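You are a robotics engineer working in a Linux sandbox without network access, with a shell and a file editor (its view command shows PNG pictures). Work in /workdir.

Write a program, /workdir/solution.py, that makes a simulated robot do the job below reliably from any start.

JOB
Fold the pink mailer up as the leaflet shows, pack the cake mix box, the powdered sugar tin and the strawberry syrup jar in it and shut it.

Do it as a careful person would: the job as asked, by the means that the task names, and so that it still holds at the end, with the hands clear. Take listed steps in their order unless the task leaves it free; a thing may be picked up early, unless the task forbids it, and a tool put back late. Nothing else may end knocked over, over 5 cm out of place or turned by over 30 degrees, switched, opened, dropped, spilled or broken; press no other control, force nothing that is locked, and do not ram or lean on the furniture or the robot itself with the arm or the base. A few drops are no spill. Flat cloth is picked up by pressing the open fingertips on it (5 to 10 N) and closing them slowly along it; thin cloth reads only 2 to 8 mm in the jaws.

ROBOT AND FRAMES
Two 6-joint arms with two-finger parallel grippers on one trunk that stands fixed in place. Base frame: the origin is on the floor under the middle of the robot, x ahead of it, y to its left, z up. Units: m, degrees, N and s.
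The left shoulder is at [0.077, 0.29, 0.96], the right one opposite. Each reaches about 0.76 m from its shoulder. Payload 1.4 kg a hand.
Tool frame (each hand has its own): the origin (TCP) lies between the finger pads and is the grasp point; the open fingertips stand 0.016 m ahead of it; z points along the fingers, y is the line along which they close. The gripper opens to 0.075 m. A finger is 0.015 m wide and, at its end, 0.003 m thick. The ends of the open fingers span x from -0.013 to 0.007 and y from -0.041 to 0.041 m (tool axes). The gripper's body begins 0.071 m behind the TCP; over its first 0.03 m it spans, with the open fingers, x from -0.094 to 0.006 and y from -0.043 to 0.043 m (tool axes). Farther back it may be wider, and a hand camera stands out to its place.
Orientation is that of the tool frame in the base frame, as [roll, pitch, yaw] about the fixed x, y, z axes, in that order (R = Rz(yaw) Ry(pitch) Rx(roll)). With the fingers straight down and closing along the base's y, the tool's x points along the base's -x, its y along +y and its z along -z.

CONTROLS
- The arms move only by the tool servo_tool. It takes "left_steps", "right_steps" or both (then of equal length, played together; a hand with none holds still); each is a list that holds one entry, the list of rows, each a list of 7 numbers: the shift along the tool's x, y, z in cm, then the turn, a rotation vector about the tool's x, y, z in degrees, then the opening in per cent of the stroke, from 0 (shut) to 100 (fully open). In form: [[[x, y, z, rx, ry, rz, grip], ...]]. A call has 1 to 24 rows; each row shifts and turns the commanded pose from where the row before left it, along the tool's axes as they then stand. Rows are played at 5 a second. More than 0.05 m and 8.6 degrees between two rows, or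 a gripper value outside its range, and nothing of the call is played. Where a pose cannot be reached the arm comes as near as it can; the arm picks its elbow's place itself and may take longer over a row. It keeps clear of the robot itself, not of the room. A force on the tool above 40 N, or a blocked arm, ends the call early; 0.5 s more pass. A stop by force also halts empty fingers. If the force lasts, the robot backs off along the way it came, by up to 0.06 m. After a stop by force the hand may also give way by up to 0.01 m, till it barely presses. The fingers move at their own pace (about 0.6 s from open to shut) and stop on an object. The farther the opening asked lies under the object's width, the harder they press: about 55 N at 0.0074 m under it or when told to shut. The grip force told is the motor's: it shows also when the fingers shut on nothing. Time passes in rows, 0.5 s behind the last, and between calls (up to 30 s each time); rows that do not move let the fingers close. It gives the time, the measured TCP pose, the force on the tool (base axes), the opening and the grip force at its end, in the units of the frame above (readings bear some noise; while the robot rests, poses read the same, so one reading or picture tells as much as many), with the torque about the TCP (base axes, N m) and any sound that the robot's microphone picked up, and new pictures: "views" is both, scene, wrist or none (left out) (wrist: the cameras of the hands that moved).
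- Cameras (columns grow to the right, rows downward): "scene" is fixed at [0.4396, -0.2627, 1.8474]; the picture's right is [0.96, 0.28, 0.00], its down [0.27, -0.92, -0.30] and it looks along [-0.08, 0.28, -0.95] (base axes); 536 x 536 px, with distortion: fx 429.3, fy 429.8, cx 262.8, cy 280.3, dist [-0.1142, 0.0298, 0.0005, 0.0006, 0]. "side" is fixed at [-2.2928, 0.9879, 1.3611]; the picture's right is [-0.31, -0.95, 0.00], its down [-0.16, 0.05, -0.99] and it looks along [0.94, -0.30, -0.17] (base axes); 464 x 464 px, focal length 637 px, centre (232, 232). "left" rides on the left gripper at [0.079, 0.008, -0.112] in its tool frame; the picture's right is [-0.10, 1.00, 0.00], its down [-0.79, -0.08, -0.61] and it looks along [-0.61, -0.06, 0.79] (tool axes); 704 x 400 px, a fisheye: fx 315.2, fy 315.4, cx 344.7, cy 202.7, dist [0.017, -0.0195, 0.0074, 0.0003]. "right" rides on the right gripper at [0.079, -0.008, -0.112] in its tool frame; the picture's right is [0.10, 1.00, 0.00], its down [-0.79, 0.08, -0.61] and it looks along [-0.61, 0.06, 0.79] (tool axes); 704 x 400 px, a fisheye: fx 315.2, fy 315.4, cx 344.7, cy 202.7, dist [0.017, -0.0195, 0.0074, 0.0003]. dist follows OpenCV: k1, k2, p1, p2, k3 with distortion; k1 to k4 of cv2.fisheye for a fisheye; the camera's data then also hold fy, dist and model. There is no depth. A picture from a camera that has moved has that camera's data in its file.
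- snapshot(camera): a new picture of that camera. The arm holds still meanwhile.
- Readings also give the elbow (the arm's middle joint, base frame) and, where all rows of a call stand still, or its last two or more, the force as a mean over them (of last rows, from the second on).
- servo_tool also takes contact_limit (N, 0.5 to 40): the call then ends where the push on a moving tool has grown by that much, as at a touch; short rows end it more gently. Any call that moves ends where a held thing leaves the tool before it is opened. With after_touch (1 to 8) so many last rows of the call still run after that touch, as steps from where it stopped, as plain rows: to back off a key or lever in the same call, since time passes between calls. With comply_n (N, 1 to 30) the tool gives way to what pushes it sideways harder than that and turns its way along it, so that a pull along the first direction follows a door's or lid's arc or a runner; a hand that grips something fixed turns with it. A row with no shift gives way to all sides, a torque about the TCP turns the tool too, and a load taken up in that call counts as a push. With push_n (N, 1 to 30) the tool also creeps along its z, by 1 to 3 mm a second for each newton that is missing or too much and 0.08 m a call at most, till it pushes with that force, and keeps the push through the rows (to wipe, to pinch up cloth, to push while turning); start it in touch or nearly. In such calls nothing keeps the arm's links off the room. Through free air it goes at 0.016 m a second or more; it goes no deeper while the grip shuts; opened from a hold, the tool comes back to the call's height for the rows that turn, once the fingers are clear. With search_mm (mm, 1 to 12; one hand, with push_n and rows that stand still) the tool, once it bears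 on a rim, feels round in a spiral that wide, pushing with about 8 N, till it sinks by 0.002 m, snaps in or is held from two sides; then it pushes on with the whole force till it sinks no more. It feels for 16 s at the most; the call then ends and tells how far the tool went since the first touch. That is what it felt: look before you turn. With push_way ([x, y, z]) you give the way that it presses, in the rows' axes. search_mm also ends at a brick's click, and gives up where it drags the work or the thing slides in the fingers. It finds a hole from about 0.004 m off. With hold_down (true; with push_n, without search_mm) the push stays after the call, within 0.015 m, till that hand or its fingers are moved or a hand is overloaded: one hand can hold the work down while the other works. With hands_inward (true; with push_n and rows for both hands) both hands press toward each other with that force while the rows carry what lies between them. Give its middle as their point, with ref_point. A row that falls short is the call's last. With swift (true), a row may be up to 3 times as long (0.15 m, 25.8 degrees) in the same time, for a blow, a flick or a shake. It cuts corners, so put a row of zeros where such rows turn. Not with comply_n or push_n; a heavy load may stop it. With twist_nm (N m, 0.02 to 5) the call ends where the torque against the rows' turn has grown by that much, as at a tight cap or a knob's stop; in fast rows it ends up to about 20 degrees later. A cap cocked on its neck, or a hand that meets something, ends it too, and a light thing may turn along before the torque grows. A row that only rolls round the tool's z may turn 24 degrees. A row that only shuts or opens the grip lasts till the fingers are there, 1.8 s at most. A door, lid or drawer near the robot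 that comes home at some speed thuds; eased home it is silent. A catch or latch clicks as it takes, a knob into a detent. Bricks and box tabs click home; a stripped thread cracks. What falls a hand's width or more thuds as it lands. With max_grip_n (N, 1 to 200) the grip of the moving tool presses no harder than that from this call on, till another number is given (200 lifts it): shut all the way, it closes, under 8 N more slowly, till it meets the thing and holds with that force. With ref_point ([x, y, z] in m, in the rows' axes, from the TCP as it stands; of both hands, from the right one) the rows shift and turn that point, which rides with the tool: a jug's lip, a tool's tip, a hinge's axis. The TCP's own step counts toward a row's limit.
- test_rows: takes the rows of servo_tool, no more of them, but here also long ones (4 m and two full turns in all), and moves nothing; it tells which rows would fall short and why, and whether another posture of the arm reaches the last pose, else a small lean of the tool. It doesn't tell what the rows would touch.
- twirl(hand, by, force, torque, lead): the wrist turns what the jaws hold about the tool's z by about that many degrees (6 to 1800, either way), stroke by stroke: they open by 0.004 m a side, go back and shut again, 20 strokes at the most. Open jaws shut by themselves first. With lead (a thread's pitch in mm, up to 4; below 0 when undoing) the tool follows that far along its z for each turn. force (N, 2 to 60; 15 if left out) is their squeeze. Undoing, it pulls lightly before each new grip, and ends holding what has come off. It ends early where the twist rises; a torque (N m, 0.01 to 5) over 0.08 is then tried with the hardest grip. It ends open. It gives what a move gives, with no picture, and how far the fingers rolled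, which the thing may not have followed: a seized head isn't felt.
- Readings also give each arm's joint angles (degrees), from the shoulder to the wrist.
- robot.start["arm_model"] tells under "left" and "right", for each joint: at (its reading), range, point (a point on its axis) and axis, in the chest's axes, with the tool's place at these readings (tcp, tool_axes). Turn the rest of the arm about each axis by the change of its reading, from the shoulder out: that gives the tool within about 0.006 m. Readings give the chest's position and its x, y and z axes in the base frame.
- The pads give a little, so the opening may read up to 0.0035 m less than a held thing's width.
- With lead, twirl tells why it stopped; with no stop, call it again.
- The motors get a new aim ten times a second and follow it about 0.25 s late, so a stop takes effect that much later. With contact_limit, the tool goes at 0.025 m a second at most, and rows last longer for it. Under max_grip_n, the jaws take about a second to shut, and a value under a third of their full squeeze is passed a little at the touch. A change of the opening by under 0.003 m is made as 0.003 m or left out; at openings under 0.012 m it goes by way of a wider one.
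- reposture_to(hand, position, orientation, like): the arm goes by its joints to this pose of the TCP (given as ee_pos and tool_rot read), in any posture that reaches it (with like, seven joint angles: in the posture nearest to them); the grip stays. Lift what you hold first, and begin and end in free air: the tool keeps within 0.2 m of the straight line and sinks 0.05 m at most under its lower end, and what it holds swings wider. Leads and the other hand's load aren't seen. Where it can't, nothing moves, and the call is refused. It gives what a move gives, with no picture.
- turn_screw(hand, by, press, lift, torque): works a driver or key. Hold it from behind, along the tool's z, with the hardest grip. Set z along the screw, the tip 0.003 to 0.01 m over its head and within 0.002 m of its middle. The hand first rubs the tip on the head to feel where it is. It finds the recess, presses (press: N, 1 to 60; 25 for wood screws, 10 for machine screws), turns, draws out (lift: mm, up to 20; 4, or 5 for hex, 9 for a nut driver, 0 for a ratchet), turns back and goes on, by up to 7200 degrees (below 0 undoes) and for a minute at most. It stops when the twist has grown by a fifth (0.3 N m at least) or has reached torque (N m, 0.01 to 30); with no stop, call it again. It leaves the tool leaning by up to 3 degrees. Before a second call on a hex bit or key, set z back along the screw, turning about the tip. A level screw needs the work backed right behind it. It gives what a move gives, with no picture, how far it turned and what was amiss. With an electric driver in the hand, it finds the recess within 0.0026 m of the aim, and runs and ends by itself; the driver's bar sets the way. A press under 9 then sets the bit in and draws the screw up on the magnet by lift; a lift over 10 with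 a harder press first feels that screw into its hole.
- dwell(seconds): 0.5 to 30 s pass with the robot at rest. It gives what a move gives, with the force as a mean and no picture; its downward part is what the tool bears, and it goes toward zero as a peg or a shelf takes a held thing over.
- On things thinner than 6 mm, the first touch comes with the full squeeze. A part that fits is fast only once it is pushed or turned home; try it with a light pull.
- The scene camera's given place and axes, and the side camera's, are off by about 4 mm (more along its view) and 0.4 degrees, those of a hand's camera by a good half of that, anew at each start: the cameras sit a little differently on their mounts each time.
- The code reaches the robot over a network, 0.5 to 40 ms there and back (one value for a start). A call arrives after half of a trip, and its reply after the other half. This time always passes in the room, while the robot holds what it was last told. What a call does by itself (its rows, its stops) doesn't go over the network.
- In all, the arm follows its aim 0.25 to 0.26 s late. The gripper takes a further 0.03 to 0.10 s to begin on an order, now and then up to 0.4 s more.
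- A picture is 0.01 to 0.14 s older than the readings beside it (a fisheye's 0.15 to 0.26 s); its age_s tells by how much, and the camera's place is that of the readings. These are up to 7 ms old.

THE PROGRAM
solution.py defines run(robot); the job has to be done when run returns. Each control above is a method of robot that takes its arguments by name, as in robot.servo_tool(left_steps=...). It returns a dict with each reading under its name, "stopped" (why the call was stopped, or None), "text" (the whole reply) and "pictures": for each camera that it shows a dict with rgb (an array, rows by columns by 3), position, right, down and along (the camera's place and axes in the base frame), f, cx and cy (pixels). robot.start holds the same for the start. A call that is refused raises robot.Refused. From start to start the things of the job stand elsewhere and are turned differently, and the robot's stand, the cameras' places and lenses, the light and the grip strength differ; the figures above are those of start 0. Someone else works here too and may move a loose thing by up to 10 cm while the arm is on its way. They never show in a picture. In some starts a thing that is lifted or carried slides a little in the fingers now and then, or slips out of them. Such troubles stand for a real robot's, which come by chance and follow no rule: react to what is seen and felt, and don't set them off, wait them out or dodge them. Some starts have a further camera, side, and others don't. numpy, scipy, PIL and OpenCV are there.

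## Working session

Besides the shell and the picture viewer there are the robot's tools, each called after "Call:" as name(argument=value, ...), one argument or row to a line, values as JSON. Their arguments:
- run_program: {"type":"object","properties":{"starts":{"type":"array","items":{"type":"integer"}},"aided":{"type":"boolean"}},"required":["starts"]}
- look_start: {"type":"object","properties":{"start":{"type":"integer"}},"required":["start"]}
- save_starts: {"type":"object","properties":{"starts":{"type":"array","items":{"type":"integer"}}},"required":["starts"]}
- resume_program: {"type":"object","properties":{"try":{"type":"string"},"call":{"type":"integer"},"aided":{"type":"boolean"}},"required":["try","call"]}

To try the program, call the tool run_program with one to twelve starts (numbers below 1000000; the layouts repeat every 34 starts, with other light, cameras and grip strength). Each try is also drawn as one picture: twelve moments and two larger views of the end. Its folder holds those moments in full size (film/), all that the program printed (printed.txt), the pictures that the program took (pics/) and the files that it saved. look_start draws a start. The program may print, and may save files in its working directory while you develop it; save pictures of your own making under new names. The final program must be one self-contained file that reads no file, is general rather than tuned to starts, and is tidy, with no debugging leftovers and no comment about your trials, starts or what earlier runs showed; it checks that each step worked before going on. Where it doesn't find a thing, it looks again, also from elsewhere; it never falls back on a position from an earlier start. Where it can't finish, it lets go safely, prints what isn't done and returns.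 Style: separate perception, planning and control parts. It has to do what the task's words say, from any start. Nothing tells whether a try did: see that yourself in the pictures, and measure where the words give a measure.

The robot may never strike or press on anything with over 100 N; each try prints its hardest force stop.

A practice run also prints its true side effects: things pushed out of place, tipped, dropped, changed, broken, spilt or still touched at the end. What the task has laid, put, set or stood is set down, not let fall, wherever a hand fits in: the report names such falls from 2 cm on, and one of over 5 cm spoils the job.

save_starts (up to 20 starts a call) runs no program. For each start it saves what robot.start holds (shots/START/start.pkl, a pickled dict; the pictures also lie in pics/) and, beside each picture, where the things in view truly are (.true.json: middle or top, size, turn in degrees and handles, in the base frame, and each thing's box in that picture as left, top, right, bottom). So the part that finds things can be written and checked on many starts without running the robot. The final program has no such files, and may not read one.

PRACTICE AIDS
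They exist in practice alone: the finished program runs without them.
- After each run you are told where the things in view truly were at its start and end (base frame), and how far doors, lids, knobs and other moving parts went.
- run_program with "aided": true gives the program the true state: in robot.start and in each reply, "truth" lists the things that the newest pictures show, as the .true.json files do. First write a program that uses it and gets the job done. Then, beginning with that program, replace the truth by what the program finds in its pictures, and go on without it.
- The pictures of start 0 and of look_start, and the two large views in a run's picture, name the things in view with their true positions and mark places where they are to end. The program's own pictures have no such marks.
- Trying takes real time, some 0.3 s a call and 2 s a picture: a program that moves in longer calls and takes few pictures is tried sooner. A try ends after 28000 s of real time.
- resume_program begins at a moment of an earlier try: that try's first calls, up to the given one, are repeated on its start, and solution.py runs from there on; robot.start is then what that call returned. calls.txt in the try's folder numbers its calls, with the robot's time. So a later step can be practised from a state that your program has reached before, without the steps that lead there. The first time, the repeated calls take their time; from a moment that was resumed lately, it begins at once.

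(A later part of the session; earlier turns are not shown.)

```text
truly, at the start (base frame, m): pink mailer middle [0.374, 0.224, 0.741], turned -109.0 degrees; cake mix box middle [0.476, -0.15, 0.766], turned 13.0 degrees; pink mailer inside top [0.378, 0.223, 0.743], turned -109.0 degrees; powdered sugar tin middle [0.477, -0.241, 0.766], turned -2.0 degrees; strawberry syrup jar middle [0.522, -0.318, 0.773], turned 10.0 degrees; pink mailer right outer wall middle [0.327, 0.087, 0.741], turned to 0.0 degrees (shut 90.0, open 0.0); pink mailer right front ear middle [0.234, 0.129, 0.741], turned to -0.0 degrees (shut 90.0, open 0.0); pink mailer right wall top middle [0.314, 0.049, 0.741], turned to 0.0 degrees (shut 90.0, open 0.0); pink mailer front wall middle [0.276, 0.257, 0.741], turned to 0.0 degrees (shut 90.0, open 0.0); pink mailer right inner wall middle [0.302, 0.012, 0.741], turned to 0.0 degrees (shut 90.0, open 0.0); pink mailer right back ear middle [0.427, 0.063, 0.741], turned to 0.0 degrees (shut 90.0, open 0.0); pink mailer back wall middle [0.471, 0.191, 0.741], turned to -0.0 degrees (shut 90.0, open 0.0); small goods board middle [0.491, -0.234, 0.746], turned 10.0 degrees; pink mailer left front ear middle [0.321, 0.385, 0.741], turned to -0.0 degrees (shut 90.0, open 0.0); pink mailer left outer wall middle [0.42, 0.361, 0.741], turned to 0.0 degrees (shut 90.0, open 0.0); pink mailer right lid wing middle [0.528, 0.04, 0.741], turned to 0.0 degrees (shut 90.0, open 0.0)
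truly, at the end (base frame, m): pink mailer middle [0.377, 0.086, 0.741], turned -90.0 degrees; cake mix box middle [0.381, 0.12, 0.757], turned 0.0 degrees; pink mailer inside top [0.381, 0.086, 0.743], turned -90.0 degrees; powdered sugar tin middle [0.406, 0.052, 0.757], turned -11.0 degrees; strawberry syrup jar middle [0.344, 0.05, 0.764], turned 0.0 degrees; pink mailer left wall top middle [0.377, 0.191, 0.814], turned to 92.9 degrees (shut 90.0, open 0.0); pink mailer left front ear middle [0.341, 0.192, 0.777], turned to 89.6 degrees (shut 90.0, open 0.0); pink mailer left outer wall middle [0.377, 0.195, 0.778], turned to 89.6 degrees (shut 90.0, open 0.0); pink mailer left lid wing middle [0.378, 0.183, 0.785], turned to 89.7 degrees (shut 90.0, open 0.0); pink mailer left inner wall middle [0.377, 0.188, 0.778], turned to 86.5 degrees (shut 90.0, open 0.0); pink mailer left back ear middle [0.413, 0.191, 0.776], turned to 89.6 degrees (shut 90.0, open 0.0); pink mailer lid middle [0.377, 0.086, 0.812], turned to 91.0 degrees (shut 90.0, open 0.0); pink mailer front wall middle [0.31, 0.087, 0.778], turned to 89.3 degrees (shut 90.0, open 0.0); pink mailer tuck flap middle [0.313, 0.087, 0.777], turned to 88.7 degrees (shut 90.0, open 0.0); small goods board middle [0.489, -0.234, 0.746], turned 11.0 degrees; pink mailer back wall middle [0.443, 0.086, 0.778], turned to 91.0 degrees (shut 90.0, open 0.0)
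truly, parts that move: pink mailer right outer wall turns from 90 (shut) to 0 (open) degrees: 0 at the start, 0 to 90.4 on the way, 89.7 at the end; pink mailer right front ear turns from 90 (shut) to 0 (open) degrees: -0 at the start, -50.2 to 171.9 on the way, 89.6 at the end; pink mailer right wall top turns from 90 (shut) to 0 (open) degrees: 0 at the start, -0.2 to 98.7 on the way, 79.8 at the end; pink mailer front wall turns from 90 (shut) to 0 (open) degrees: 0 at the start, 0 to 157.3 on the way, 89.3 at the end; pink mailer right inner wall turns from 90 (shut) to 0 (open) degrees: 0 at the start, 0 to 110.1 on the way, 99.5 at the end; pink mailer right back ear turns from 90 (shut) to 0 (open) degrees: 0 at the start, 0 to 167.1 on the way, 89.6 at the end; pink mailer back wall turns from 90 (shut) to 0 (open) degrees: -0 at the start, -0 to 92 on the way, 91 at the end; pink mailer left front ear turns from 90 (shut) to 0 (open) degrees: -0 at the start, -50.2 to 170.3 on the way, 89.6 at the end
56 s: done with finding the things
86 s: done with creasing a side, pinch_lift
112 s: done with creasing a side, pinch_lift
190 s: done with raising the front wall, pinch_lift, scoop
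273 s: done with folding a back ear in, carry, pinch_lift, scoop
322 s: done with folding a back ear in, pinch_lift, scoop
356 s: done with folding a front ear in, front_ear
386 s: done with folding a front ear in, front_ear
447 s: done with raising the back wall, carry, crank, tilt_back
503 s: done with rolling a side in, roll
597 s: done with rolling a side in, take_over, carry, back_ear, roll
666 s: done with packing the goods, shove, transfer
707 s: done with packing the goods, transfer
749 s: done with packing the goods, transfer
789 s: done with folding a wing, wing
837 s: done with folding a wing, wing
957 s: done with shutting the lid, shut, press_home
966 s: shove broke off: stopped in row 4 (right hand): the force on the tool passed its limit at 40 N (the readings are from after the stop); the commanded pose is now the measured one
992 s: done with putting the board back, shove, shove

start 342: the program ran to its end; ended at 1086 s after 1040 calls; force stops 0; side effects: none; picture: runs/108_start342/film.png
truly, at the start (base frame, m): pink mailer middle [0.382, 0.114, 0.741], turned -51.0 degrees; cake mix box middle [0.739, -0.197, 0.766], turned -159.0 degrees; pink mailer inside top [0.386, 0.117, 0.743], turned -51.0 degrees; powdered sugar tin middle [0.726, -0.107, 0.766], turned -174.0 degrees; strawberry syrup jar middle [0.672, -0.037, 0.773], turned -162.0 degrees; pink mailer front wall middle [0.302, 0.05, 0.741], turned to 0.0 degrees (shut 90.0, open 0.0); pink mailer left front ear middle [0.218, 0.156, 0.741], turned to -0.0 degrees (shut 90.0, open 0.0); pink mailer left outer wall middle [0.291, 0.227, 0.741], turned to 0.0 degrees (shut 90.0, open 0.0); pink mailer left wall top middle [0.266, 0.258, 0.741], turned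 to 0.0 degrees (shut 90.0, open 0.0); pink mailer right front ear middle [0.388, -0.055, 0.741], turned to -0.0 degrees (shut 90.0, open 0.0); pink mailer left inner wall middle [0.242, 0.289, 0.741], turned to 0.0 degrees (shut 90.0, open 0.0); pink mailer back wall middle [0.463, 0.179, 0.741], turned to -0.0 degrees (shut 90.0, open 0.0); pink mailer left back ear middle [0.377, 0.283, 0.741], turned to 0.0 degrees (shut 90.0, open 0.0); pink mailer right outer wall middle [0.473, 0.002, 0.741], turned to 0.0 degrees (shut 90.0, open 0.0); pink mailer right wall top middle [0.498, -0.029, 0.741], turned to 0.0 degrees (shut 90.0, open 0.0); pink mailer right back ear middle [0.546, 0.073, 0.741], turned to 0.0 degrees (shut 90.0, open 0.0)
truly, at the end (base frame, m): pink mailer middle [0.378, 0.096, 0.741], turned -88.0 degrees; cake mix box middle [0.374, 0.128, 0.757], turned -177.0 degrees; pink mailer inside top [0.382, 0.096, 0.743], turned -88.0 degrees; powdered sugar tin middle [0.403, 0.061, 0.757], turned 173.0 degrees; strawberry syrup jar middle [0.348, 0.058, 0.764], turned 163.0 degrees; pink mailer left wall top middle [0.375, 0.201, 0.814], turned to 93.4 degrees (shut 90.0, open 0.0); pink mailer left front ear middle [0.338, 0.2, 0.777], turned to 89.6 degrees (shut 90.0, open 0.0); pink mailer left outer wall middle [0.375, 0.204, 0.778], turned to 89.6 degrees (shut 90.0, open 0.0); pink mailer left lid wing middle [0.376, 0.192, 0.785], turned to 90.3 degrees (shut 90.0, open 0.0); pink mailer left inner wall middle [0.375, 0.197, 0.778], turned to 86.0 degrees (shut 90.0, open 0.0); pink mailer left back ear middle [0.411, 0.202, 0.776], turned to 89.6 degrees (shut 90.0, open 0.0); pink mailer lid middle [0.378, 0.096, 0.812], turned to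 91.0 degrees (shut 90.0, open 0.0); pink mailer front wall middle [0.311, 0.094, 0.778], turned to 89.3 degrees (shut 90.0, open 0.0); pink mailer tuck flap middle [0.314, 0.094, 0.777], turned to 88.7 degrees (shut 90.0, open 0.0); pink mailer back wall middle [0.444, 0.097, 0.778], turned to 91.0 degrees (shut 90.0, open 0.0); dish towel middle [0.094, 0.727, 0.769], its own corners [[0.218, 0.745, 0.741], [0.069, 0.699, 0.741], [-0.003, 0.611, 0.747], [0.17, 0.791, 0.786]], 16% lying open
truly, parts that move: pink mailer front wall turns from 90 (shut) to 0 (open) degrees: 0 at the start, 0 to 155.1 on the way, 89.3 at the end; pink mailer left front ear turns from 90 (shut) to 0 (open) degrees: -0 at the start, -49.9 to 172 on the way, 89.6 at the end; pink mailer left outer wall turns from 90 (shut) to 0 (open) degrees: 0 at the start, 0 to 90.4 on the way, 89.6 at the end; pink mailer left wall top turns from 90 (shut) to 0 (open) degrees: 0 at the start, -0.4 to 98.3 on the way, 93.4 at the end; pink mailer right front ear turns from 90 (shut) to 0 (open) degrees: -0 at the start, -49.9 to 171.9 on the way, 89.6 at the end; pink mailer left inner wall turns from 90 (shut) to 0 (open) degrees: 0 at the start, 0 to 106.8 on the way, 86 at the end; pink mailer back wall turns from 90 (shut) to 0 (open) degrees: -0 at the start, -0.1 to 92 on the way, 91 at the end; pink mailer left back ear turns from 90 (shut) to 0 (open) degrees: 0 at the start, 0 to 165 on the way, 89.6 at the end
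62 s: done with finding the things
100 s: done with creasing a side, pinch_lift
130 s: done with creasing a side, pinch_lift
222 s: done with raising the front wall, pinch_lift, scoop
294 s: done with folding a back ear in, carry, pinch_lift, scoop
346 s: done with folding a back ear in, pinch_lift, scoop
413 s: done with folding a front ear in, carry, front_ear
438 s: done with folding a front ear in, front_ear
495 s: done with raising the back wall, carry, crank, tilt_back
548 s: done with rolling a side in, roll
633 s: done with rolling a side in, take_over, carry, back_ear, roll
731 s: done with packing the goods, shove, transfer, transfer
804 s: done with packing the goods, transfer, transfer
838 s: done with packing the goods, transfer
888 s: done with folding a wing, wing
934 s: done with folding a wing, wing
1057 s: done with shutting the lid, shut, press_home
1081 s: done with putting the board back, shove

start 343: the program ran to its end; ended at 1130 s after 1093 calls; force stops 0; side effects: none; picture: runs/108_start343/film.png
truly, at the start (base frame, m): pink mailer middle [0.352, 0.011, 0.741], turned -45.0 degrees; cake mix box middle [0.658, -0.267, 0.766], turned 175.0 degrees; pink mailer inside top [0.354, 0.014, 0.743], turned -45.0 degrees; powdered sugar tin middle [0.686, -0.18, 0.766], turned 160.0 degrees; strawberry syrup jar middle [0.668, -0.094, 0.773], turned 172.0 degrees; pink mailer right front ear middle [0.376, -0.156, 0.741], turned to -0.0 degrees (shut 90.0, open 0.0); pink mailer left outer wall middle [0.249, 0.113, 0.741], turned to 0.0 degrees (shut 90.0, open 0.0); pink mailer left wall top middle [0.221, 0.141, 0.741], turned to 0.0 degrees (shut 90.0, open 0.0); pink mailer left front ear middle [0.184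, 0.034, 0.741], turned to -0.0 degrees (shut 90.0, open 0.0); pink mailer front wall middle [0.279, -0.062, 0.741], turned to 0.0 degrees (shut 90.0, open 0.0); pink mailer left back ear middle [0.328, 0.178, 0.741], turned to 0.0 degrees (shut 90.0, open 0.0); pink mailer left inner wall middle [0.193, 0.169, 0.741], turned to 0.0 degrees (shut 90.0, open 0.0); pink mailer right outer wall middle [0.454, -0.091, 0.741], turned to 0.0 degrees (shut 90.0, open 0.0); pink mailer right wall top middle [0.483, -0.119, 0.741], turned to 0.0 degrees (shut 90.0, open 0.0); pink mailer back wall middle [0.424, 0.084, 0.741], turned to -0.0 degrees (shut 90.0, open 0.0); pink mailer right inner wall middle [0.511, -0.147, 0.741], turned to 0.0 degrees (shut 90.0, open 0.0)
truly, at the end (base frame, m): pink mailer middle [0.378, -0.031, 0.741], turned -88.0 degrees; cake mix box middle [0.381, 0.004, 0.757], turned -178.0 degrees; pink mailer inside top [0.382, -0.03, 0.743], turned -88.0 degrees; powdered sugar tin middle [0.405, -0.065, 0.757], turned 155.0 degrees; strawberry syrup jar middle [0.348, -0.07, 0.764], turned 83.0 degrees; pink mailer right wall top middle [0.382, -0.136, 0.815], turned to 80.5 degrees (shut 90.0, open 0.0); pink mailer right front ear middle [0.345, -0.137, 0.777], turned to 89.6 degrees (shut 90.0, open 0.0); pink mailer right outer wall middle [0.382, -0.139, 0.778], turned to 89.7 degrees (shut 90.0, open 0.0); pink mailer right inner wall middle [0.382, -0.132, 0.78], turned to 98.9 degrees (shut 90.0, open 0.0); pink mailer right lid wing middle [0.382, -0.128, 0.785], turned to 89.2 degrees (shut 90.0, open 0.0); pink mailer right back ear middle [0.418, -0.134, 0.776], turned to 89.6 degrees (shut 90.0, open 0.0); pink mailer left wall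 top middle [0.375, 0.075, 0.815], turned to 82.3 degrees (shut 90.0, open 0.0); pink mailer left front ear middle [0.338, 0.073, 0.777], turned to 89.6 degrees (shut 90.0, open 0.0); pink mailer left outer wall middle [0.374, 0.078, 0.778], turned to 89.7 degrees (shut 90.0, open 0.0); pink mailer left inner wall middle [0.375, 0.071, 0.779], turned to 97.0 degrees (shut 90.0, open 0.0); pink mailer left lid wing middle [0.375, 0.067, 0.785], turned to 89.2 degrees (shut 90.0, open 0.0)
truly, parts that move: pink mailer right front ear turns from 90 (shut) to 0 (open) degrees: -0 at the start, -48.1 to 169 on the way, 89.6 at the end; pink mailer left outer wall turns from 90 (shut) to 0 (open) degrees: 0 at the start, 0 to 90.4 on the way, 89.7 at the end; pink mailer left wall top turns from 90 (shut) to 0 (open) degrees: 0 at the start, -0.2 to 98.3 on the way, 82.3 at the end; pink mailer left front ear turns from 90 (shut) to 0 (open) degrees: -0 at the start, -49 to 171.9 on the way, 89.6 at the end; pink mailer front wall turns from 90 (shut) to 0 (open) degrees: 0 at the start, 0 to 156.4 on the way, 89.3 at the end; pink mailer left back ear turns from 90 (shut) to 0 (open) degrees: 0 at the start, 0 to 164.2 on the way, 89.6 at the end; pink mailer left inner wall turns from 90 (shut) to 0 (open) degrees: 0 at the start, 0 to 109.8 on the way, 97 at the end; pink mailer right outer wall turns from 90 (shut) to 0 (open) degrees: 0 at the start, 0 to 90.3 on the way, 89.7 at the end
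57 s: done with finding the things
102 s: done with creasing a side, drag, pinch_lift
132 s: done with creasing a side, pinch_lift
206 s: done with raising the front wall, pinch_lift, scoop
310 s: done with folding a back ear in, carry, carry, carry, pinch_lift, scoop
362 s: done with folding a back ear in, pinch_lift, scoop
394 s: done with folding a front ear in, front_ear
423 s: done with folding a front ear in, front_ear
455 s: done with raising the back wall, crank, tilt_back
510 s: done with rolling a side in, roll
621 s: done with rolling a side in, take_over, back_ear, roll
664 s: transfer broke off: the cake is farther off than it seemed
677 s: nudge broke off: the cake is farther off than it seemed
753 s: done with packing the goods, transfer, transfer, nudge, transfer, transfer
826 s: done with packing the goods, transfer, transfer
870 s: done with packing the goods, transfer
915 s: done with folding a wing, wing
986 s: done with folding a wing, carry, wing
1121 s: done with shutting the lid, shut, press_home
1125 s: done with putting the board back

start 344: the program ran to its end; ended at 1015 s after 1010 calls; force stops 0; side effects: none; picture: runs/108_start344/film.png
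truly, at the start (base frame, m): pink mailer middle [0.375, 0.139, 0.741], turned -79.0 degrees; cake mix box middle [0.644, -0.194, 0.766], turned -167.0 degrees; pink mailer inside top [0.379, 0.14, 0.743], turned -79.0 degrees; powdered sugar tin middle [0.644, -0.102, 0.766], turned 178.0 degrees; strawberry syrup jar middle [0.6, -0.026, 0.773], turned -170.0 degrees; pink mailer front wall middle [0.274, 0.119, 0.741], turned to 0.0 degrees (shut 90.0, open 0.0); pink mailer left front ear middle [0.249, 0.251, 0.741], turned to -0.0 degrees (shut 90.0, open 0.0); pink mailer left outer wall middle [0.346, 0.281, 0.741], turned to 0.0 degrees (shut 90.0, open 0.0); pink mailer right front ear middle [0.302, -0.014, 0.741], turned to -0.0 degrees (shut 90.0, open 0.0); pink mailer back wall middle [0.476, 0.159, 0.741], turned to -0.0 degrees (shut 90.0, open 0.0); pink mailer right outer wall middle [0.403, -0.003, 0.741], turned to 0.0 degrees (shut 90.0, open 0.0); pink mailer left wall top middle [0.339, 0.32, 0.741], turned to 0.0 degrees (shut 90.0, open 0.0); pink mailer left back ear middle [0.448, 0.291, 0.741], turned to 0.0 degrees (shut 90.0, open 0.0); pink mailer right wall top middle [0.411, -0.042, 0.741], turned to 0.0 degrees (shut 90.0, open 0.0); pink mailer left inner wall middle [0.331, 0.359, 0.741], turned to 0.0 degrees (shut 90.0, open 0.0); pink mailer right back ear middle [0.501, 0.026, 0.741], turned to 0.0 degrees (shut 90.0, open 0.0)
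truly, at the end (base frame, m): pink mailer middle [0.382, 0.088, 0.741], turned -89.0 degrees; cake mix box middle [0.385, 0.12, 0.757], turned -178.0 degrees; pink mailer inside top [0.386, 0.088, 0.743], turned -89.0 degrees; powdered sugar tin middle [0.414, 0.054, 0.757], turned 153.0 degrees; strawberry syrup jar middle [0.351, 0.051, 0.764], turned 139.0 degrees; pink mailer left wall top middle [0.381, 0.193, 0.814], turned to 93.1 degrees (shut 90.0, open 0.0); pink mailer left outer wall middle [0.381, 0.197, 0.778], turned to 89.6 degrees (shut 90.0, open 0.0); pink mailer left lid wing middle [0.381, 0.186, 0.785], turned to 89.2 degrees (shut 90.0, open 0.0); pink mailer left inner wall middle [0.381, 0.19, 0.778], turned to 86.3 degrees (shut 90.0, open 0.0); pink mailer left back ear middle [0.416, 0.194, 0.776], turned to 89.6 degrees (shut 90.0, open 0.0); mailer leaflet middle [0.564, 0.532, 0.873], turned -34.0 degrees; pink mailer lid middle [0.383, 0.088, 0.812], turned to 91.0 degrees (shut 90.0, open 0.0); pink mailer front wall middle [0.315, 0.087, 0.778], turned to 89.3 degrees (shut 90.0, open 0.0); pink mailer tuck flap middle [0.318, 0.087, 0.777], turned to 88.7 degrees (shut 90.0, open 0.0); pink mailer back wall middle [0.448, 0.089, 0.778], turned to 91.0 degrees (shut 90.0, open 0.0); pink mailer right wall top middle [0.384, -0.017, 0.815], turned to 80.2 degrees (shut 90.0, open 0.0)
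truly, parts that move: pink mailer front wall turns from 90 (shut) to 0 (open) degrees: 0 at the start, 0 to 154.9 on the way, 89.3 at the end; pink mailer left front ear turns from 90 (shut) to 0 (open) degrees: -0 at the start, -44.2 to 172 on the way, 89.6 at the end; pink mailer left outer wall turns from 90 (shut) to 0 (open) degrees: 0 at the start, -0.2 to 90.4 on the way, 89.6 at the end; pink mailer right front ear turns from 90 (shut) to 0 (open) degrees: -0 at the start, -44.2 to 172 on the way, 89.6 at the end; pink mailer back wall turns from 90 (shut) to 0 (open) degrees: -0 at the start, -0.1 to 92 on the way, 91 at the end; pink mailer right outer wall turns from 90 (shut) to 0 (open) degrees: 0 at the start, -0.1 to 90.4 on the way, 89.7 at the end; pink mailer left wall top turns from 90 (shut) to 0 (open) degrees: 0 at the start, -0.1 to 98.2 on the way, 93.1 at the end; pink mailer left back ear turns from 90 (shut) to 0 (open) degrees: 0 at the start, 0 to 167.6 on the way, 89.6 at the end
59 s: done with finding the things
89 s: done with creasing a side, pinch_lift
118 s: done with creasing a side, pinch_lift
198 s: done with raising the front wall, pinch_lift, scoop
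270 s: done with folding a back ear in, pinch_lift, scoop
325 s: done with folding a back ear in, pinch_lift, scoop
359 s: done with folding a front ear in, front_ear
391 s: done with folding a front ear in, front_ear
464 s: done with raising the back wall, shove, carry, crank, tilt_back
521 s: done with rolling a side in, roll
610 s: done with rolling a side in, take_over, carry, back_ear, roll
648 s: done with packing the goods, transfer
724 s: done with packing the goods, transfer, transfer
762 s: done with packing the goods, transfer
802 s: done with folding a wing, wing
835 s: done with folding a wing, wing
992 s: done with shutting the lid, carry, shut, press_home
1011 s: done with putting the board back, shove

start 345: the program ran to its end; ended at 1102 s after 1095 calls; force stops 0; side effects: none; picture: runs/108_start345/film.png
truly, at the start (base frame, m): pink mailer middle [0.359, 0.242, 0.741], turned -13.0 degrees; cake mix box middle [0.599, -0.016, 0.766], turned 28.0 degrees; pink mailer inside top [0.36, 0.246, 0.743], turned -13.0 degrees; powdered sugar tin middle [0.624, -0.103, 0.766], turned 13.0 degrees; strawberry syrup jar middle [0.686, -0.166, 0.773], turned 25.0 degrees; pink mailer front wall middle [0.335, 0.142, 0.741], turned to 0.0 degrees (shut 90.0, open 0.0); pink mailer left outer wall middle [0.218, 0.275, 0.741], turned to 0.0 degrees (shut 90.0, open 0.0); pink mailer back wall middle [0.382, 0.342, 0.741], turned to -0.0 degrees (shut 90.0, open 0.0); pink mailer left front ear middle [0.204, 0.174, 0.741], turned to -0.0 degrees (shut 90.0, open 0.0); pink mailer left wall top middle [0.179, 0.284, 0.741], turned to 0.0 degrees (shut 90.0, open 0.0); pink mailer left back ear middle [0.25, 0.372, 0.741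], turned to 0.0 degrees (shut 90.0, open 0.0); pink mailer right outer wall middle [0.5, 0.209, 0.741], turned to 0.0 degrees (shut 90.0, open 0.0); pink mailer right front ear middle [0.467, 0.112, 0.741], turned to -0.0 degrees (shut 90.0, open 0.0); pink mailer left inner wall middle [0.141, 0.293, 0.741], turned to 0.0 degrees (shut 90.0, open 0.0); pink mailer right back ear middle [0.513, 0.31, 0.741], turned to 0.0 degrees (shut 90.0, open 0.0); pink mailer right wall top middle [0.539, 0.2, 0.741], turned to 0.0 degrees (shut 90.0, open 0.0)
truly, at the end (base frame, m): pink mailer middle [0.383, 0.124, 0.741], turned -89.0 degrees; cake mix box middle [0.384, 0.157, 0.757], turned 2.0 degrees; pink mailer inside top [0.387, 0.124, 0.743], turned -89.0 degrees; powdered sugar tin middle [0.41, 0.089, 0.757], turned -6.0 degrees; strawberry syrup jar middle [0.35, 0.082, 0.764], turned -19.0 degrees; pink mailer left wall top middle [0.382, 0.229, 0.814], turned to 91.1 degrees (shut 90.0, open 0.0); pink mailer left front ear middle [0.345, 0.228, 0.777], turned to 89.6 degrees (shut 90.0, open 0.0); pink mailer left outer wall middle [0.382, 0.232, 0.778], turned to 89.6 degrees (shut 90.0, open 0.0); pink mailer left lid wing middle [0.382, 0.221, 0.785], turned to 89.9 degrees (shut 90.0, open 0.0); pink mailer left inner wall middle [0.382, 0.225, 0.778], turned to 88.3 degrees (shut 90.0, open 0.0); pink mailer lid middle [0.383, 0.124, 0.812], turned to 91.0 degrees (shut 90.0, open 0.0); pink mailer front wall middle [0.316, 0.123, 0.778], turned to 89.3 degrees (shut 90.0, open 0.0); pink mailer tuck flap middle [0.319, 0.123, 0.777], turned to 88.7 degrees (shut 90.0, open 0.0); pink mailer back wall middle [0.449, 0.124, 0.778], turned to 91.0 degrees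 (shut 90.0, open 0.0); pink mailer right wall top middle [0.384, 0.018, 0.814], turned to 92.1 degrees (shut 90.0, open 0.0); mailer leaflet middle [0.61, 0.596, 0.873], turned -43.0 degrees
truly, parts that move: pink mailer front wall turns from 90 (shut) to 0 (open) degrees: 0 at the start, 0 to 153.6 on the way, 89.3 at the end; pink mailer left outer wall turns from 90 (shut) to 0 (open) degrees: 0 at the start, 0 to 90.4 on the way, 89.6 at the end; pink mailer back wall turns from 90 (shut) to 0 (open) degrees: -0 at the start, -0.1 to 92 on the way, 91 at the end; pink mailer left front ear turns from 90 (shut) to 0 (open) degrees: -0 at the start, -43.8 to 171.3 on the way, 89.6 at the end; pink mailer left wall top turns from 90 (shut) to 0 (open) degrees: 0 at the start, -0.2 to 98.3 on the way, 91.1 at the end; pink mailer left back ear turns from 90 (shut) to 0 (open) degrees: 0 at the start, 0 to 163 on the way, 89.6 at the end; pink mailer right outer wall turns from 90 (shut) to 0 (open) degrees: 0 at the start, -0.1 to 90.4 on the way, 89.6 at the end; pink mailer right front ear turns from 90 (shut) to 0 (open) degrees: -0 at the start, -43.8 to 171.9 on the way, 89.6 at the end
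58 s: done with finding the things
191 s: done with creasing a side, drag, drag, drag, drag, drag, pinch_lift
220 s: done with creasing a side, pinch_lift
323 s: done with raising the front wall, drag, pinch_lift, scoop
428 s: done with folding a back ear in, carry, pinch_lift, pinch_lift, scoop
480 s: done with folding a back ear in, pinch_lift, scoop
542 s: done with folding a front ear in, carry, front_ear
570 s: done with folding a front ear in, front_ear
602 s: done with raising the back wall, crank, tilt_back
645 s: done with rolling a side in, roll
719 s: done with rolling a side in, take_over, back_ear, roll
788 s: done with packing the goods, transfer, transfer
822 s: done with packing the goods, transfer
888 s: done with packing the goods, transfer, transfer
918 s: done with folding a wing, wing
972 s: done with folding a wing, carry, wing
1094 s: done with shutting the lid, shut, press_home
1097 s: done with putting the board back

start 346: the program ran to its end; ended at 1400 s after 1251 calls; force stops 0; side effects: none; picture: runs/108_start346/film.png
truly, at the start (base frame, m): pink mailer middle [0.278, 0.197, 0.741], turned -61.0 degrees; cake mix box middle [0.654, -0.024, 0.766], turned -37.0 degrees; pink mailer inside top [0.282, 0.199, 0.743], turned -61.0 degrees; powdered sugar tin middle [0.585, -0.083, 0.766], turned -52.0 degrees; strawberry syrup jar middle [0.555, -0.166, 0.773], turned -40.0 degrees; pink mailer back wall middle [0.369, 0.247, 0.741], turned to -0.0 degrees (shut 90.0, open 0.0); pink mailer right back ear middle [0.432, 0.127, 0.741], turned to 0.0 degrees (shut 90.0, open 0.0); pink mailer right outer wall middle [0.347, 0.07, 0.741], turned to 0.0 degrees (shut 90.0, open 0.0); pink mailer right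 wall top middle [0.367, 0.035, 0.741], turned to 0.0 degrees (shut 90.0, open 0.0); pink mailer lid middle [0.458, 0.295, 0.741], turned to 0.0 degrees (shut 90.0, open 0.0); pink mailer right lid wing middle [0.518, 0.186, 0.741], turned to 0.0 degrees (shut 90.0, open 0.0); pink mailer front wall middle [0.188, 0.148, 0.741], turned to 0.0 degrees (shut 90.0, open 0.0); pink mailer right inner wall middle [0.385, 0.0, 0.741], turned to 0.0 degrees (shut 90.0, open 0.0); pink mailer right front ear middle [0.253, 0.03, 0.741], turned to -0.0 degrees (shut 90.0, open 0.0); pink mailer left back ear middle [0.303, 0.364, 0.741], turned to 0.0 degrees (shut 90.0, open 0.0); pink mailer left outer wall middle [0.209, 0.324, 0.741], turned to 0.0 degrees (shut 90.0, open 0.0)
truly, at the end (base frame, m): pink mailer middle [0.341, 0.084, 0.741], turned -98.0 degrees; cake mix box middle [0.347, 0.118, 0.757], turned -8.0 degrees; pink mailer inside top [0.345, 0.083, 0.743], turned -98.0 degrees; powdered sugar tin middle [0.362, 0.049, 0.757], turned -80.0 degrees; strawberry syrup jar middle [0.302, 0.052, 0.764], turned -26.0 degrees; pink mailer left wall top middle [0.356, 0.188, 0.814], turned to 92.1 degrees (shut 90.0, open 0.0); pink mailer left front ear middle [0.32, 0.193, 0.777], turned to 89.6 degrees (shut 90.0, open 0.0); pink mailer left outer wall middle [0.357, 0.191, 0.778], turned to 89.6 degrees (shut 90.0, open 0.0); pink mailer left lid wing middle [0.356, 0.18, 0.785], turned to 90.7 degrees (shut 90.0, open 0.0); pink mailer left inner wall middle [0.356, 0.184, 0.778], turned to 87.4 degrees (shut 90.0, open 0.0); pink mailer left back ear middle [0.392, 0.183, 0.776], turned to 89.6 degrees (shut 90.0, open 0.0); pink mailer lid middle [0.341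, 0.084, 0.812], turned to 91.0 degrees (shut 90.0, open 0.0); pink mailer front wall middle [0.275, 0.094, 0.778], turned to 89.3 degrees (shut 90.0, open 0.0); pink mailer tuck flap middle [0.278, 0.093, 0.777], turned to 88.7 degrees (shut 90.0, open 0.0); mailer leaflet middle [0.593, 0.58, 0.873], turned -43.0 degrees; pink mailer back wall middle [0.406, 0.074, 0.778], turned to 91.0 degrees (shut 90.0, open 0.0)
truly, parts that move: pink mailer back wall turns from 90 (shut) to 0 (open) degrees: -0 at the start, -0.2 to 92 on the way, 91 at the end; pink mailer right back ear turns from 90 (shut) to 0 (open) degrees: 0 at the start, 0 to 169.4 on the way, 89.6 at the end; pink mailer right outer wall turns from 90 (shut) to 0 (open) degrees: 0 at the start, 0 to 90.4 on the way, 89.6 at the end; pink mailer right wall top turns from 90 (shut) to 0 (open) degrees: 0 at the start, -1.7 to 98.1 on the way, 92.5 at the end; pink mailer lid turns from 90 (shut) to 0 (open) degrees: 0 at the start, -5.4 to 91 on the way, 91 at the end; pink mailer right lid wing turns from 90 (shut) to 0 (open) degrees: 0 at the start, 0 to 170.8 on the way, 92.8 at the end; pink mailer front wall turns from 90 (shut) to 0 (open) degrees: 0 at the start, 0 to 154.6 on the way, 89.3 at the end; pink mailer right inner wall turns from 90 (shut) to 0 (open) degrees: 0 at the start, 0 to 109.1 on the way, 86.9 at the end
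64 s: done with finding the things
123 s: done with creasing a side, drag, pinch_lift
150 s: done with creasing a side, pinch_lift
250 s: done with raising the front wall, drag, pinch_lift, scoop
375 s: done with folding a back ear in, carry, carry, pinch_lift, pinch_lift, scoop
426 s: done with folding a back ear in, pinch_lift, scoop
495 s: done with folding a front ear in, carry, front_ear
520 s: done with folding a front ear in, front_ear
552 s: done with raising the back wall, crank, tilt_back
598 s: done with rolling a side in, roll
686 s: done with rolling a side in, take_over, carry, back_ear, roll
720 s: done with packing the goods, transfer
757 s: done with packing the goods, transfer
800 s: transfer broke off: stopped in row 4 (right hand): the held thing left the tool; the commanded pose is now the measured one
835 s: transfer broke off: stopped in row 4 (right hand): the held thing left the tool; the commanded pose is now the measured one
851 s: transfer broke off: no free route for the arms
884 s: transfer broke off: no free route for the arms
923 s: transfer broke off: stopped in row 4 (right hand): the held thing left the tool; the commanded pose is now the measured one
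1064 s: done with packing the goods, shove, transfer, transfer, transfer, transfer, transfer, shove, shove, transfer, transfer
1194 s: done with folding a wing, wing, wing
1242 s: done with folding a wing, wing
1367 s: done with shutting the lid, shut, press_home
1395 s: done with putting the board back, shove

start 347: the program ran to its end; ended at 976 s after 997 calls; force stops 0; side effects: none; picture: runs/108_start347/film.png
truly, at the start (base frame, m): pink mailer middle [0.436, 0.226, 0.741], turned -51.0 degrees; cake mix box middle [0.542, -0.146, 0.766], turned 39.0 degrees; pink mailer inside top [0.439, 0.228, 0.743], turned -51.0 degrees; powdered sugar tin middle [0.583, -0.227, 0.766], turned 24.0 degrees; strawberry syrup jar middle [0.656, -0.276, 0.773], turned 36.0 degrees; pink mailer front wall middle [0.356, 0.161, 0.741], turned to 0.0 degrees (shut 90.0, open 0.0); pink mailer right front ear middle [0.442, 0.057, 0.741], turned to -0.0 degrees (shut 90.0, open 0.0); pink mailer left front ear middle [0.272, 0.267, 0.741], turned to -0.0 degrees (shut 90.0, open 0.0); pink mailer right outer wall middle [0.527, 0.113, 0.741], turned to 0.0 degrees (shut 90.0, open 0.0); pink mailer left outer wall middle [0.344, 0.338, 0.741], turned to 0.0 degrees (shut 90.0, open 0.0); pink mailer right wall top middle [0.552, 0.082, 0.741], turned to 0.0 degrees (shut 90.0, open 0.0); pink mailer left wall top middle [0.319, 0.369, 0.741], turned to 0.0 degrees (shut 90.0, open 0.0); pink mailer back wall middle [0.516, 0.291, 0.741], turned to -0.0 degrees (shut 90.0, open 0.0); pink mailer right inner wall middle [0.577, 0.052, 0.741], turned to 0.0 degrees (shut 90.0, open 0.0); pink mailer left inner wall middle [0.294, 0.4, 0.741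], turned to 0.0 degrees (shut 90.0, open 0.0); pink mailer right back ear middle [0.6, 0.185, 0.741], turned to 0.0 degrees (shut 90.0, open 0.0)
truly, at the end (base frame, m): pink mailer middle [0.375, 0.116, 0.741], turned -80.0 degrees; cake mix box middle [0.374, 0.153, 0.757], turned 11.0 degrees; pink mailer inside top [0.379, 0.116, 0.743], turned -80.0 degrees; powdered sugar tin middle [0.413, 0.092, 0.757], turned 2.0 degrees; strawberry syrup jar middle [0.354, 0.074, 0.764], turned -8.0 degrees; pink mailer left wall top middle [0.357, 0.219, 0.814], turned to 93.1 degrees (shut 90.0, open 0.0); pink mailer left front ear middle [0.321, 0.213, 0.777], turned to 89.6 degrees (shut 90.0, open 0.0); pink mailer left outer wall middle [0.356, 0.223, 0.778], turned to 89.6 degrees (shut 90.0, open 0.0); pink mailer left lid wing middle [0.359, 0.21, 0.785], turned to 92.2 degrees (shut 90.0, open 0.0); pink mailer left inner wall middle [0.357, 0.216, 0.778], turned to 86.3 degrees (shut 90.0, open 0.0); pink mailer left back ear middle [0.392, 0.225, 0.776], turned to 89.6 degrees (shut 90.0, open 0.0); pink mailer lid middle [0.375, 0.116, 0.812], turned to 91.0 degrees (shut 90.0, open 0.0); pink mailer front wall middle [0.309, 0.104, 0.778], turned to 89.3 degrees (shut 90.0, open 0.0); pink mailer tuck flap middle [0.312, 0.105, 0.777], turned to 88.6 degrees (shut 90.0, open 0.0); pink mailer back wall middle [0.44, 0.127, 0.778], turned to 91.0 degrees (shut 90.0, open 0.0)
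truly, parts that move: pink mailer front wall turns from 90 (shut) to 0 (open) degrees: 0 at the start, 0 to 153.3 on the way, 89.3 at the end; pink mailer right front ear turns from 90 (shut) to 0 (open) degrees: -0 at the start, -42.9 to 172 on the way, 89.6 at the end; pink mailer left front ear turns from 90 (shut) to 0 (open) degrees: -0 at the start, -42.9 to 167.6 on the way, 89.6 at the end; pink mailer right outer wall turns from 90 (shut) to 0 (open) degrees: 0 at the start, -0.1 to 90.5 on the way, 89.7 at the end; pink mailer left outer wall turns from 90 (shut) to 0 (open) degrees: 0 at the start, 0 to 90.3 on the way, 89.6 at the end; pink mailer right wall top turns from 90 (shut) to 0 (open) degrees: 0 at the start, -0.6 to 97.7 on the way, 80.4 at the end; pink mailer left wall top turns from 90 (shut) to 0 (open) degrees: 0 at the start, -0.2 to 98.9 on the way, 93.1 at the end; pink mailer back wall turns from 90 (shut) to 0 (open) degrees: -0 at the start, -0 to 91.8 on the way, 91 at the end
52 s: done with finding the things
103 s: done with creasing a side, drag, pinch_lift
133 s: done with creasing a side, pinch_lift
214 s: done with raising the front wall, pinch_lift, scoop
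290 s: done with folding a back ear in, carry, pinch_lift, scoop
338 s: done with folding a back ear in, pinch_lift, scoop
371 s: done with folding a front ear in, front_ear
397 s: done with folding a front ear in, front_ear
494 s: done with raising the back wall, carry, crank, tilt_back, carry, carry, carry, tilt_back
545 s: done with rolling a side in, roll
625 s: done with rolling a side in, take_over, carry, roll
664 s: done with packing the goods, transfer
698 s: done with packing the goods, transfer
769 s: done with packing the goods, transfer, transfer
805 s: done with folding a wing, wing
831 s: done with folding a wing, wing
876 s: shut broke off: the lid does not go down
967 s: done with shutting the lid, shut, shut, press_home
971 s: done with putting the board back

start 348: the program ran to its end; ended at 1132 s after 1021 calls; force stops 0; side effects: none; picture: runs/108_start348/film.png
truly, at the start (base frame, m): pink mailer middle [0.304, 0.057, 0.741], turned -64.0 degrees; cake mix box middle [0.623, -0.114, 0.766], turned 49.0 degrees; pink mailer inside top [0.307, 0.059, 0.743], turned -64.0 degrees; powdered sugar tin middle [0.677, -0.187, 0.766], turned 34.0 degrees; strawberry syrup jar middle [0.757, -0.223, 0.773], turned 46.0 degrees; pink mailer back wall middle [0.397, 0.102, 0.741], turned to -0.0 degrees (shut 90.0, open 0.0); pink mailer right front ear middle [0.271, -0.109, 0.741], turned to -0.0 degrees (shut 90.0, open 0.0); pink mailer front wall middle [0.211, 0.013, 0.741], turned to 0.0 degrees (shut 90.0, open 0.0); pink mailer left outer wall middle [0.241, 0.188, 0.741], turned to 0.0 degrees (shut 90.0, open 0.0); pink mailer left back ear middle [0.336, 0.223, 0.741], turned to 0.0 degrees (shut 90.0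, open 0.0); pink mailer right wall top middle [0.384, -0.109, 0.741], turned to 0.0 degrees (shut 90.0, open 0.0); pink mailer right inner wall middle [0.401, -0.144, 0.741], turned to 0.0 degrees (shut 90.0, open 0.0); pink mailer right outer wall middle [0.367, -0.073, 0.741], turned to 0.0 degrees (shut 90.0, open 0.0); pink mailer right back ear middle [0.454, -0.02, 0.741], turned to 0.0 degrees (shut 90.0, open 0.0); pink mailer left wall top middle [0.223, 0.224, 0.741], turned to 0.0 degrees (shut 90.0, open 0.0); pink mailer lid middle [0.488, 0.147, 0.741], turned to 0.0 degrees (shut 90.0, open 0.0)
truly, at the end (base frame, m): pink mailer middle [0.375, 0.088, 0.741], turned -89.0 degrees; cake mix box middle [0.376, 0.122, 0.757], turned 3.0 degrees; pink mailer inside top [0.379, 0.088, 0.743], turned -89.0 degrees; powdered sugar tin middle [0.41, 0.057, 0.757], turned 49.0 degrees; strawberry syrup jar middle [0.347, 0.051, 0.764], turned -134.0 degrees; pink mailer left wall top middle [0.374, 0.193, 0.814], turned to 93.3 degrees (shut 90.0, open 0.0); pink mailer left front ear middle [0.337, 0.193, 0.777], turned to 89.6 degrees (shut 90.0, open 0.0); pink mailer left outer wall middle [0.374, 0.197, 0.778], turned to 89.6 degrees (shut 90.0, open 0.0); pink mailer left lid wing middle [0.374, 0.185, 0.785], turned to 89.2 degrees (shut 90.0, open 0.0); pink mailer left inner wall middle [0.374, 0.189, 0.778], turned to 86.1 degrees (shut 90.0, open 0.0); pink mailer left back ear middle [0.409, 0.194, 0.776], turned to 89.6 degrees (shut 90.0, open 0.0); pink mailer lid middle [0.376, 0.088, 0.812], turned to 91.0 degrees (shut 90.0, open 0.0); pink mailer front wall middle [0.308, 0.087, 0.778], turned to 89.3 degrees (shut 90.0, open 0.0); pink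 mailer tuck flap middle [0.311, 0.087, 0.777], turned to 88.7 degrees (shut 90.0, open 0.0); pink mailer back wall middle [0.441, 0.089, 0.778], turned to 91.0 degrees (shut 90.0, open 0.0); mailer leaflet middle [0.654, 0.462, 0.873], turned -52.0 degrees
truly, parts that move: pink mailer back wall turns from 90 (shut) to 0 (open) degrees: -0 at the start, -0.1 to 92 on the way, 91 at the end; pink mailer right front ear turns from 90 (shut) to 0 (open) degrees: -0 at the start, -43.1 to 172 on the way, 89.6 at the end; pink mailer front wall turns from 90 (shut) to 0 (open) degrees: 0 at the start, 0 to 154.8 on the way, 89.3 at the end; pink mailer left outer wall turns from 90 (shut) to 0 (open) degrees: 0 at the start, 0 to 90.3 on the way, 89.6 at the end; pink mailer left back ear turns from 90 (shut) to 0 (open) degrees: 0 at the start, 0 to 164.4 on the way, 89.6 at the end; pink mailer right wall top turns from 90 (shut) to 0 (open) degrees: 0 at the start, -0.1 to 96.7 on the way, 79.4 at the end; pink mailer right inner wall turns from 90 (shut) to 0 (open) degrees: 0 at the start, 0 to 110.1 on the way, 99.9 at the end; pink mailer right outer wall turns from 90 (shut) to 0 (open) degrees: 0 at the start, 0 to 90.6 on the way, 89.7 at the end
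53 s: done with finding the things
80 s: done with creasing a side, pinch_lift
110 s: done with creasing a side, pinch_lift
223 s: done with raising the front wall, drag, pinch_lift, scoop
280 s: done with folding a back ear in, pinch_lift, scoop
332 s: done with folding a back ear in, pinch_lift, scoop
366 s: done with folding a front ear in, front_ear
395 s: done with folding a front ear in, front_ear
448 s: done with raising the back wall, carry, crank, tilt_back
499 s: done with rolling a side in, roll
604 s: done with rolling a side in, take_over, carry, back_ear, roll
650 s: done with packing the goods, transfer
691 s: done with packing the goods, transfer
751 s: transfer broke off: stopped in row 3 (left hand): the held thing left the tool; the commanded pose is now the measured one
800 s: done with packing the goods, transfer, transfer, transfer
854 s: done with folding a wing, wing
911 s: done with folding a wing, wing
1123 s: done with shutting the lid, carry, carry, carry, shut, press_home
1127 s: done with putting the board back

start 349: the program ran to its end; ended at 1200 s after 1126 calls; force stops 0; side effects: none; picture: runs/108_start349/film.png
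truly, at the start (base frame, m): pink mailer middle [0.295, 0.187, 0.741], turned -71.0 degrees; cake mix box middle [0.608, -0.085, 0.766], turned 146.0 degrees; pink mailer inside top [0.299, 0.188, 0.743], turned -71.0 degrees; powdered sugar tin middle [0.674, -0.022, 0.766], turned 131.0 degrees; strawberry syrup jar middle [0.7, 0.062, 0.773], turned 143.0 degrees; pink mailer back wall middle [0.392, 0.22, 0.741], turned to -0.0 degrees (shut 90.0, open 0.0); pink mailer left outer wall middle [0.248, 0.324, 0.741], turned to 0.0 degrees (shut 90.0, open 0.0); pink mailer left back ear middle [0.347, 0.347, 0.741], turned to 0.0 degrees (shut 90.0, open 0.0); pink mailer left wall top middle [0.235, 0.361, 0.741], turned to 0.0 degrees (shut 90.0, open 0.0); pink mailer front wall middle [0.198, 0.153, 0.741], turned to 0.0 degrees (shut 90.0, open 0.0); pink mailer left front ear middle [0.155, 0.281, 0.741], turned to -0.0 degrees (shut 90.0, open 0.0); pink mailer left inner wall middle [0.222, 0.399, 0.741], turned to 0.0 degrees (shut 90.0, open 0.0); pink mailer lid middle [0.488, 0.253, 0.741], turned to 0.0 degrees (shut 90.0, open 0.0); pink mailer left lid wing middle [0.448, 0.371, 0.741], turned to 0.0 degrees (shut 90.0, open 0.0); pink mailer right back ear middle [0.435, 0.092, 0.741], turned to 0.0 degrees (shut 90.0, open 0.0); pink mailer right outer wall middle [0.342, 0.05, 0.741], turned to 0.0 degrees (shut 90.0, open 0.0)
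truly, at the end (base frame, m): pink mailer middle [0.374, 0.066, 0.741], turned -88.0 degrees; cake mix box middle [0.377, 0.099, 0.757], turned -178.0 degrees; pink mailer inside top [0.378, 0.066, 0.743], turned -88.0 degrees; powdered sugar tin middle [0.405, 0.031, 0.757], turned 121.0 degrees; strawberry syrup jar middle [0.344, 0.027, 0.764], turned 83.0 degrees; pink mailer left wall top middle [0.372, 0.171, 0.814], turned to 93.3 degrees (shut 90.0, open 0.0); pink mailer left outer wall middle [0.371, 0.174, 0.778], turned to 89.6 degrees (shut 90.0, open 0.0); pink mailer left lid wing middle [0.372, 0.163, 0.785], turned to 89.2 degrees (shut 90.0, open 0.0); pink mailer left inner wall middle [0.372, 0.167, 0.778], turned to 86.1 degrees (shut 90.0, open 0.0); pink mailer left back ear middle [0.407, 0.172, 0.776], turned to 89.6 degrees (shut 90.0, open 0.0); mailer leaflet middle [0.595, 0.518, 0.873], turned -39.0 degrees; pink mailer lid middle [0.375, 0.066, 0.812], turned to 91.0 degrees (shut 90.0, open 0.0); pink mailer front wall middle [0.307, 0.064, 0.778], turned to 89.3 degrees (shut 90.0, open 0.0); pink mailer tuck flap middle [0.31, 0.064, 0.777], turned to 88.7 degrees (shut 90.0, open 0.0); pink mailer right wall top middle [0.377, -0.039, 0.814], turned to 92.7 degrees (shut 90.0, open 0.0); pink mailer right front ear middle [0.34, -0.04, 0.777], turned to 89.6 degrees (shut 90.0, open 0.0)
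truly, parts that move: pink mailer back wall turns from 90 (shut) to 0 (open) degrees: -0 at the start, -0.1 to 92 on the way, 91 at the end; pink mailer left outer wall turns from 90 (shut) to 0 (open) degrees: 0 at the start, -0.1 to 90.3 on the way, 89.6 at the end; pink mailer left back ear turns from 90 (shut) to 0 (open) degrees: 0 at the start, 0 to 166.3 on the way, 89.6 at the end; pink mailer left wall top turns from 90 (shut) to 0 (open) degrees: 0 at the start, -0.2 to 98.2 on the way, 93.3 at the end; pink mailer front wall turns from 90 (shut) to 0 (open) degrees: 0 at the start, 0 to 155.4 on the way, 89.3 at the end; pink mailer left front ear turns from 90 (shut) to 0 (open) degrees: -0 at the start, -45.4 to 172 on the way, 89.6 at the end; pink mailer left inner wall turns from 90 (shut) to 0 (open) degrees: 0 at the start, 0 to 107.2 on the way, 86.1 at the end; pink mailer lid turns from 90 (shut) to 0 (open) degrees: 0 at the start, -5.3 to 91 on the way, 91 at the end
68 s: done with finding the things
106 s: done with creasing a side, pinch_lift
133 s: done with creasing a side, pinch_lift
283 s: done with raising the front wall, shove, drag, pinch_lift, scoop
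340 s: done with folding a back ear in, pinch_lift, scoop
392 s: done with folding a back ear in, pinch_lift, scoop
428 s: done with folding a front ear in, front_ear
455 s: done with folding a front ear in, front_ear
512 s: done with raising the back wall, carry, crank, tilt_back
559 s: done with rolling a side in, roll
653 s: done with rolling a side in, take_over, carry, back_ear, roll
747 s: done with packing the goods, transfer, transfer
789 s: transfer broke off: the tin is no longer in its place
875 s: done with packing the goods, transfer, transfer, shove, shove, transfer
960 s: done with packing the goods, transfer, transfer
1000 s: done with folding a wing, wing
1038 s: done with folding a wing, wing
1172 s: done with shutting the lid, shut, press_home
1197 s: done with putting the board back, shove

start 350: the program ran to its end; ended at 1039 s after 993 calls; force stops 0; side effects: none; picture: runs/108_start350/film.png
truly, at the start (base frame, m): pink mailer middle [0.36, 0.146, 0.741], turned -73.0 degrees; cake mix box middle [0.542, -0.156, 0.766], turned 54.0 degrees; pink mailer inside top [0.364, 0.147, 0.743], turned -73.0 degrees; powdered sugar tin middle [0.603, -0.224, 0.766], turned 39.0 degrees; strawberry syrup jar middle [0.686, -0.253, 0.773], turned 51.0 degrees; pink mailer front wall middle [0.262, 0.116, 0.741], turned to 0.0 degrees (shut 90.0, open 0.0); pink mailer right front ear middle [0.302, -0.013, 0.741], turned to -0.0 degrees (shut 90.0, open 0.0); pink mailer right outer wall middle [0.402, 0.007, 0.741], turned to 0.0 degrees (shut 90.0, open 0.0); pink mailer right wall top middle [0.414, -0.031, 0.741], turned to 0.0 degrees (shut 90.0, open 0.0); pink mailer back wall middle [0.459, 0.176, 0.741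], turned to -0.0 degrees (shut 90.0, open 0.0); pink mailer right back ear middle [0.497, 0.047, 0.741], turned to 0.0 degrees (shut 90.0, open 0.0); pink mailer right inner wall middle [0.426, -0.068, 0.741], turned to 0.0 degrees (shut 90.0, open 0.0); pink mailer left front ear middle [0.223, 0.245, 0.741], turned to -0.0 degrees (shut 90.0, open 0.0); pink mailer left outer wall middle [0.317, 0.285, 0.741], turned to 0.0 degrees (shut 90.0, open 0.0); pink mailer left wall top middle [0.306, 0.323, 0.741], turned to 0.0 degrees (shut 90.0, open 0.0); pink mailer left back ear middle [0.418, 0.305, 0.741], turned to 0.0 degrees (shut 90.0, open 0.0)
truly, at the end (base frame, m): pink mailer middle [0.396, 0.13, 0.741], turned -87.0 degrees; cake mix box middle [0.397, 0.165, 0.757], turned 5.0 degrees; pink mailer inside top [0.4, 0.131, 0.743], turned -87.0 degrees; powdered sugar tin middle [0.43, 0.098, 0.757], turned 93.0 degrees; strawberry syrup jar middle [0.366, 0.093, 0.764], turned 80.0 degrees; pink mailer left wall top middle [0.391, 0.235, 0.814], turned to 92.5 degrees (shut 90.0, open 0.0); pink mailer left front ear middle [0.355, 0.234, 0.777], turned to 89.6 degrees (shut 90.0, open 0.0); pink mailer left outer wall middle [0.391, 0.239, 0.778], turned to 89.6 degrees (shut 90.0, open 0.0); pink mailer left lid wing middle [0.392, 0.227, 0.785], turned to 91.3 degrees (shut 90.0, open 0.0); pink mailer left inner wall middle [0.392, 0.232, 0.778], turned to 86.9 degrees (shut 90.0, open 0.0); pink mailer left back ear middle [0.427, 0.237, 0.776], turned to 89.6 degrees (shut 90.0, open 0.0); pink mailer lid middle [0.396, 0.13, 0.812], turned to 91.0 degrees (shut 90.0, open 0.0); pink mailer front wall middle [0.329, 0.127, 0.778], turned to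 89.3 degrees (shut 90.0, open 0.0); pink mailer tuck flap middle [0.332, 0.128, 0.777], turned to 88.7 degrees (shut 90.0, open 0.0); pink mailer back wall middle [0.462, 0.133, 0.778], turned to 91.0 degrees (shut 90.0, open 0.0); dish towel middle [0.094, 0.727, 0.769], its own corners [[0.218, 0.745, 0.741], [0.069, 0.699, 0.741], [-0.003, 0.611, 0.747], [0.17, 0.791, 0.786]], 16% lying open
truly, parts that move: pink mailer front wall turns from 90 (shut) to 0 (open) degrees: 0 at the start, 0 to 152.2 on the way, 89.3 at the end; pink mailer right front ear turns from 90 (shut) to 0 (open) degrees: -0 at the start, -35.2 to 172 on the way, 89.6 at the end; pink mailer right outer wall turns from 90 (shut) to 0 (open) degrees: 0 at the start, 0 to 90.4 on the way, 89.7 at the end; pink mailer right wall top turns from 90 (shut) to 0 (open) degrees: 0 at the start, -0.4 to 80.9 on the way, 78.1 at the end; pink mailer back wall turns from 90 (shut) to 0 (open) degrees: -0 at the start, -0 to 91.8 on the way, 91 at the end; pink mailer right back ear turns from 90 (shut) to 0 (open) degrees: 0 at the start, 0 to 167.6 on the way, 89.6 at the end; pink mailer right inner wall turns from 90 (shut) to 0 (open) degrees: 0 at the start, 0 to 136.6 on the way, 101.2 at the end; pink mailer left front ear turns from 90 (shut) to 0 (open) degrees: -0 at the start, -35.2 to 171.4 on the way, 89.6 at the end
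55 s: done with finding the things
87 s: done with creasing a side, pinch_lift
117 s: done with creasing a side, pinch_lift
288 s: done with raising the front wall, drag, pinch_lift, scoop, scoop
361 s: done with folding a back ear in, carry, pinch_lift, scoop
411 s: done with folding a back ear in, pinch_lift, scoop
443 s: done with folding a front ear in, front_ear
471 s: done with folding a front ear in, front_ear
506 s: done with raising the back wall, crank, tilt_back
554 s: done with rolling a side in, roll
634 s: done with rolling a side in, take_over, back_ear, roll
674 s: done with packing the goods, transfer
718 s: done with packing the goods, transfer
756 s: transfer broke off: the jar is no longer in its place
805 s: done with packing the goods, transfer, transfer, transfer
857 s: done with folding a wing, wing
906 s: done with folding a wing, wing
1030 s: done with shutting the lid, shut, press_home
1036 s: done with putting the board back
```

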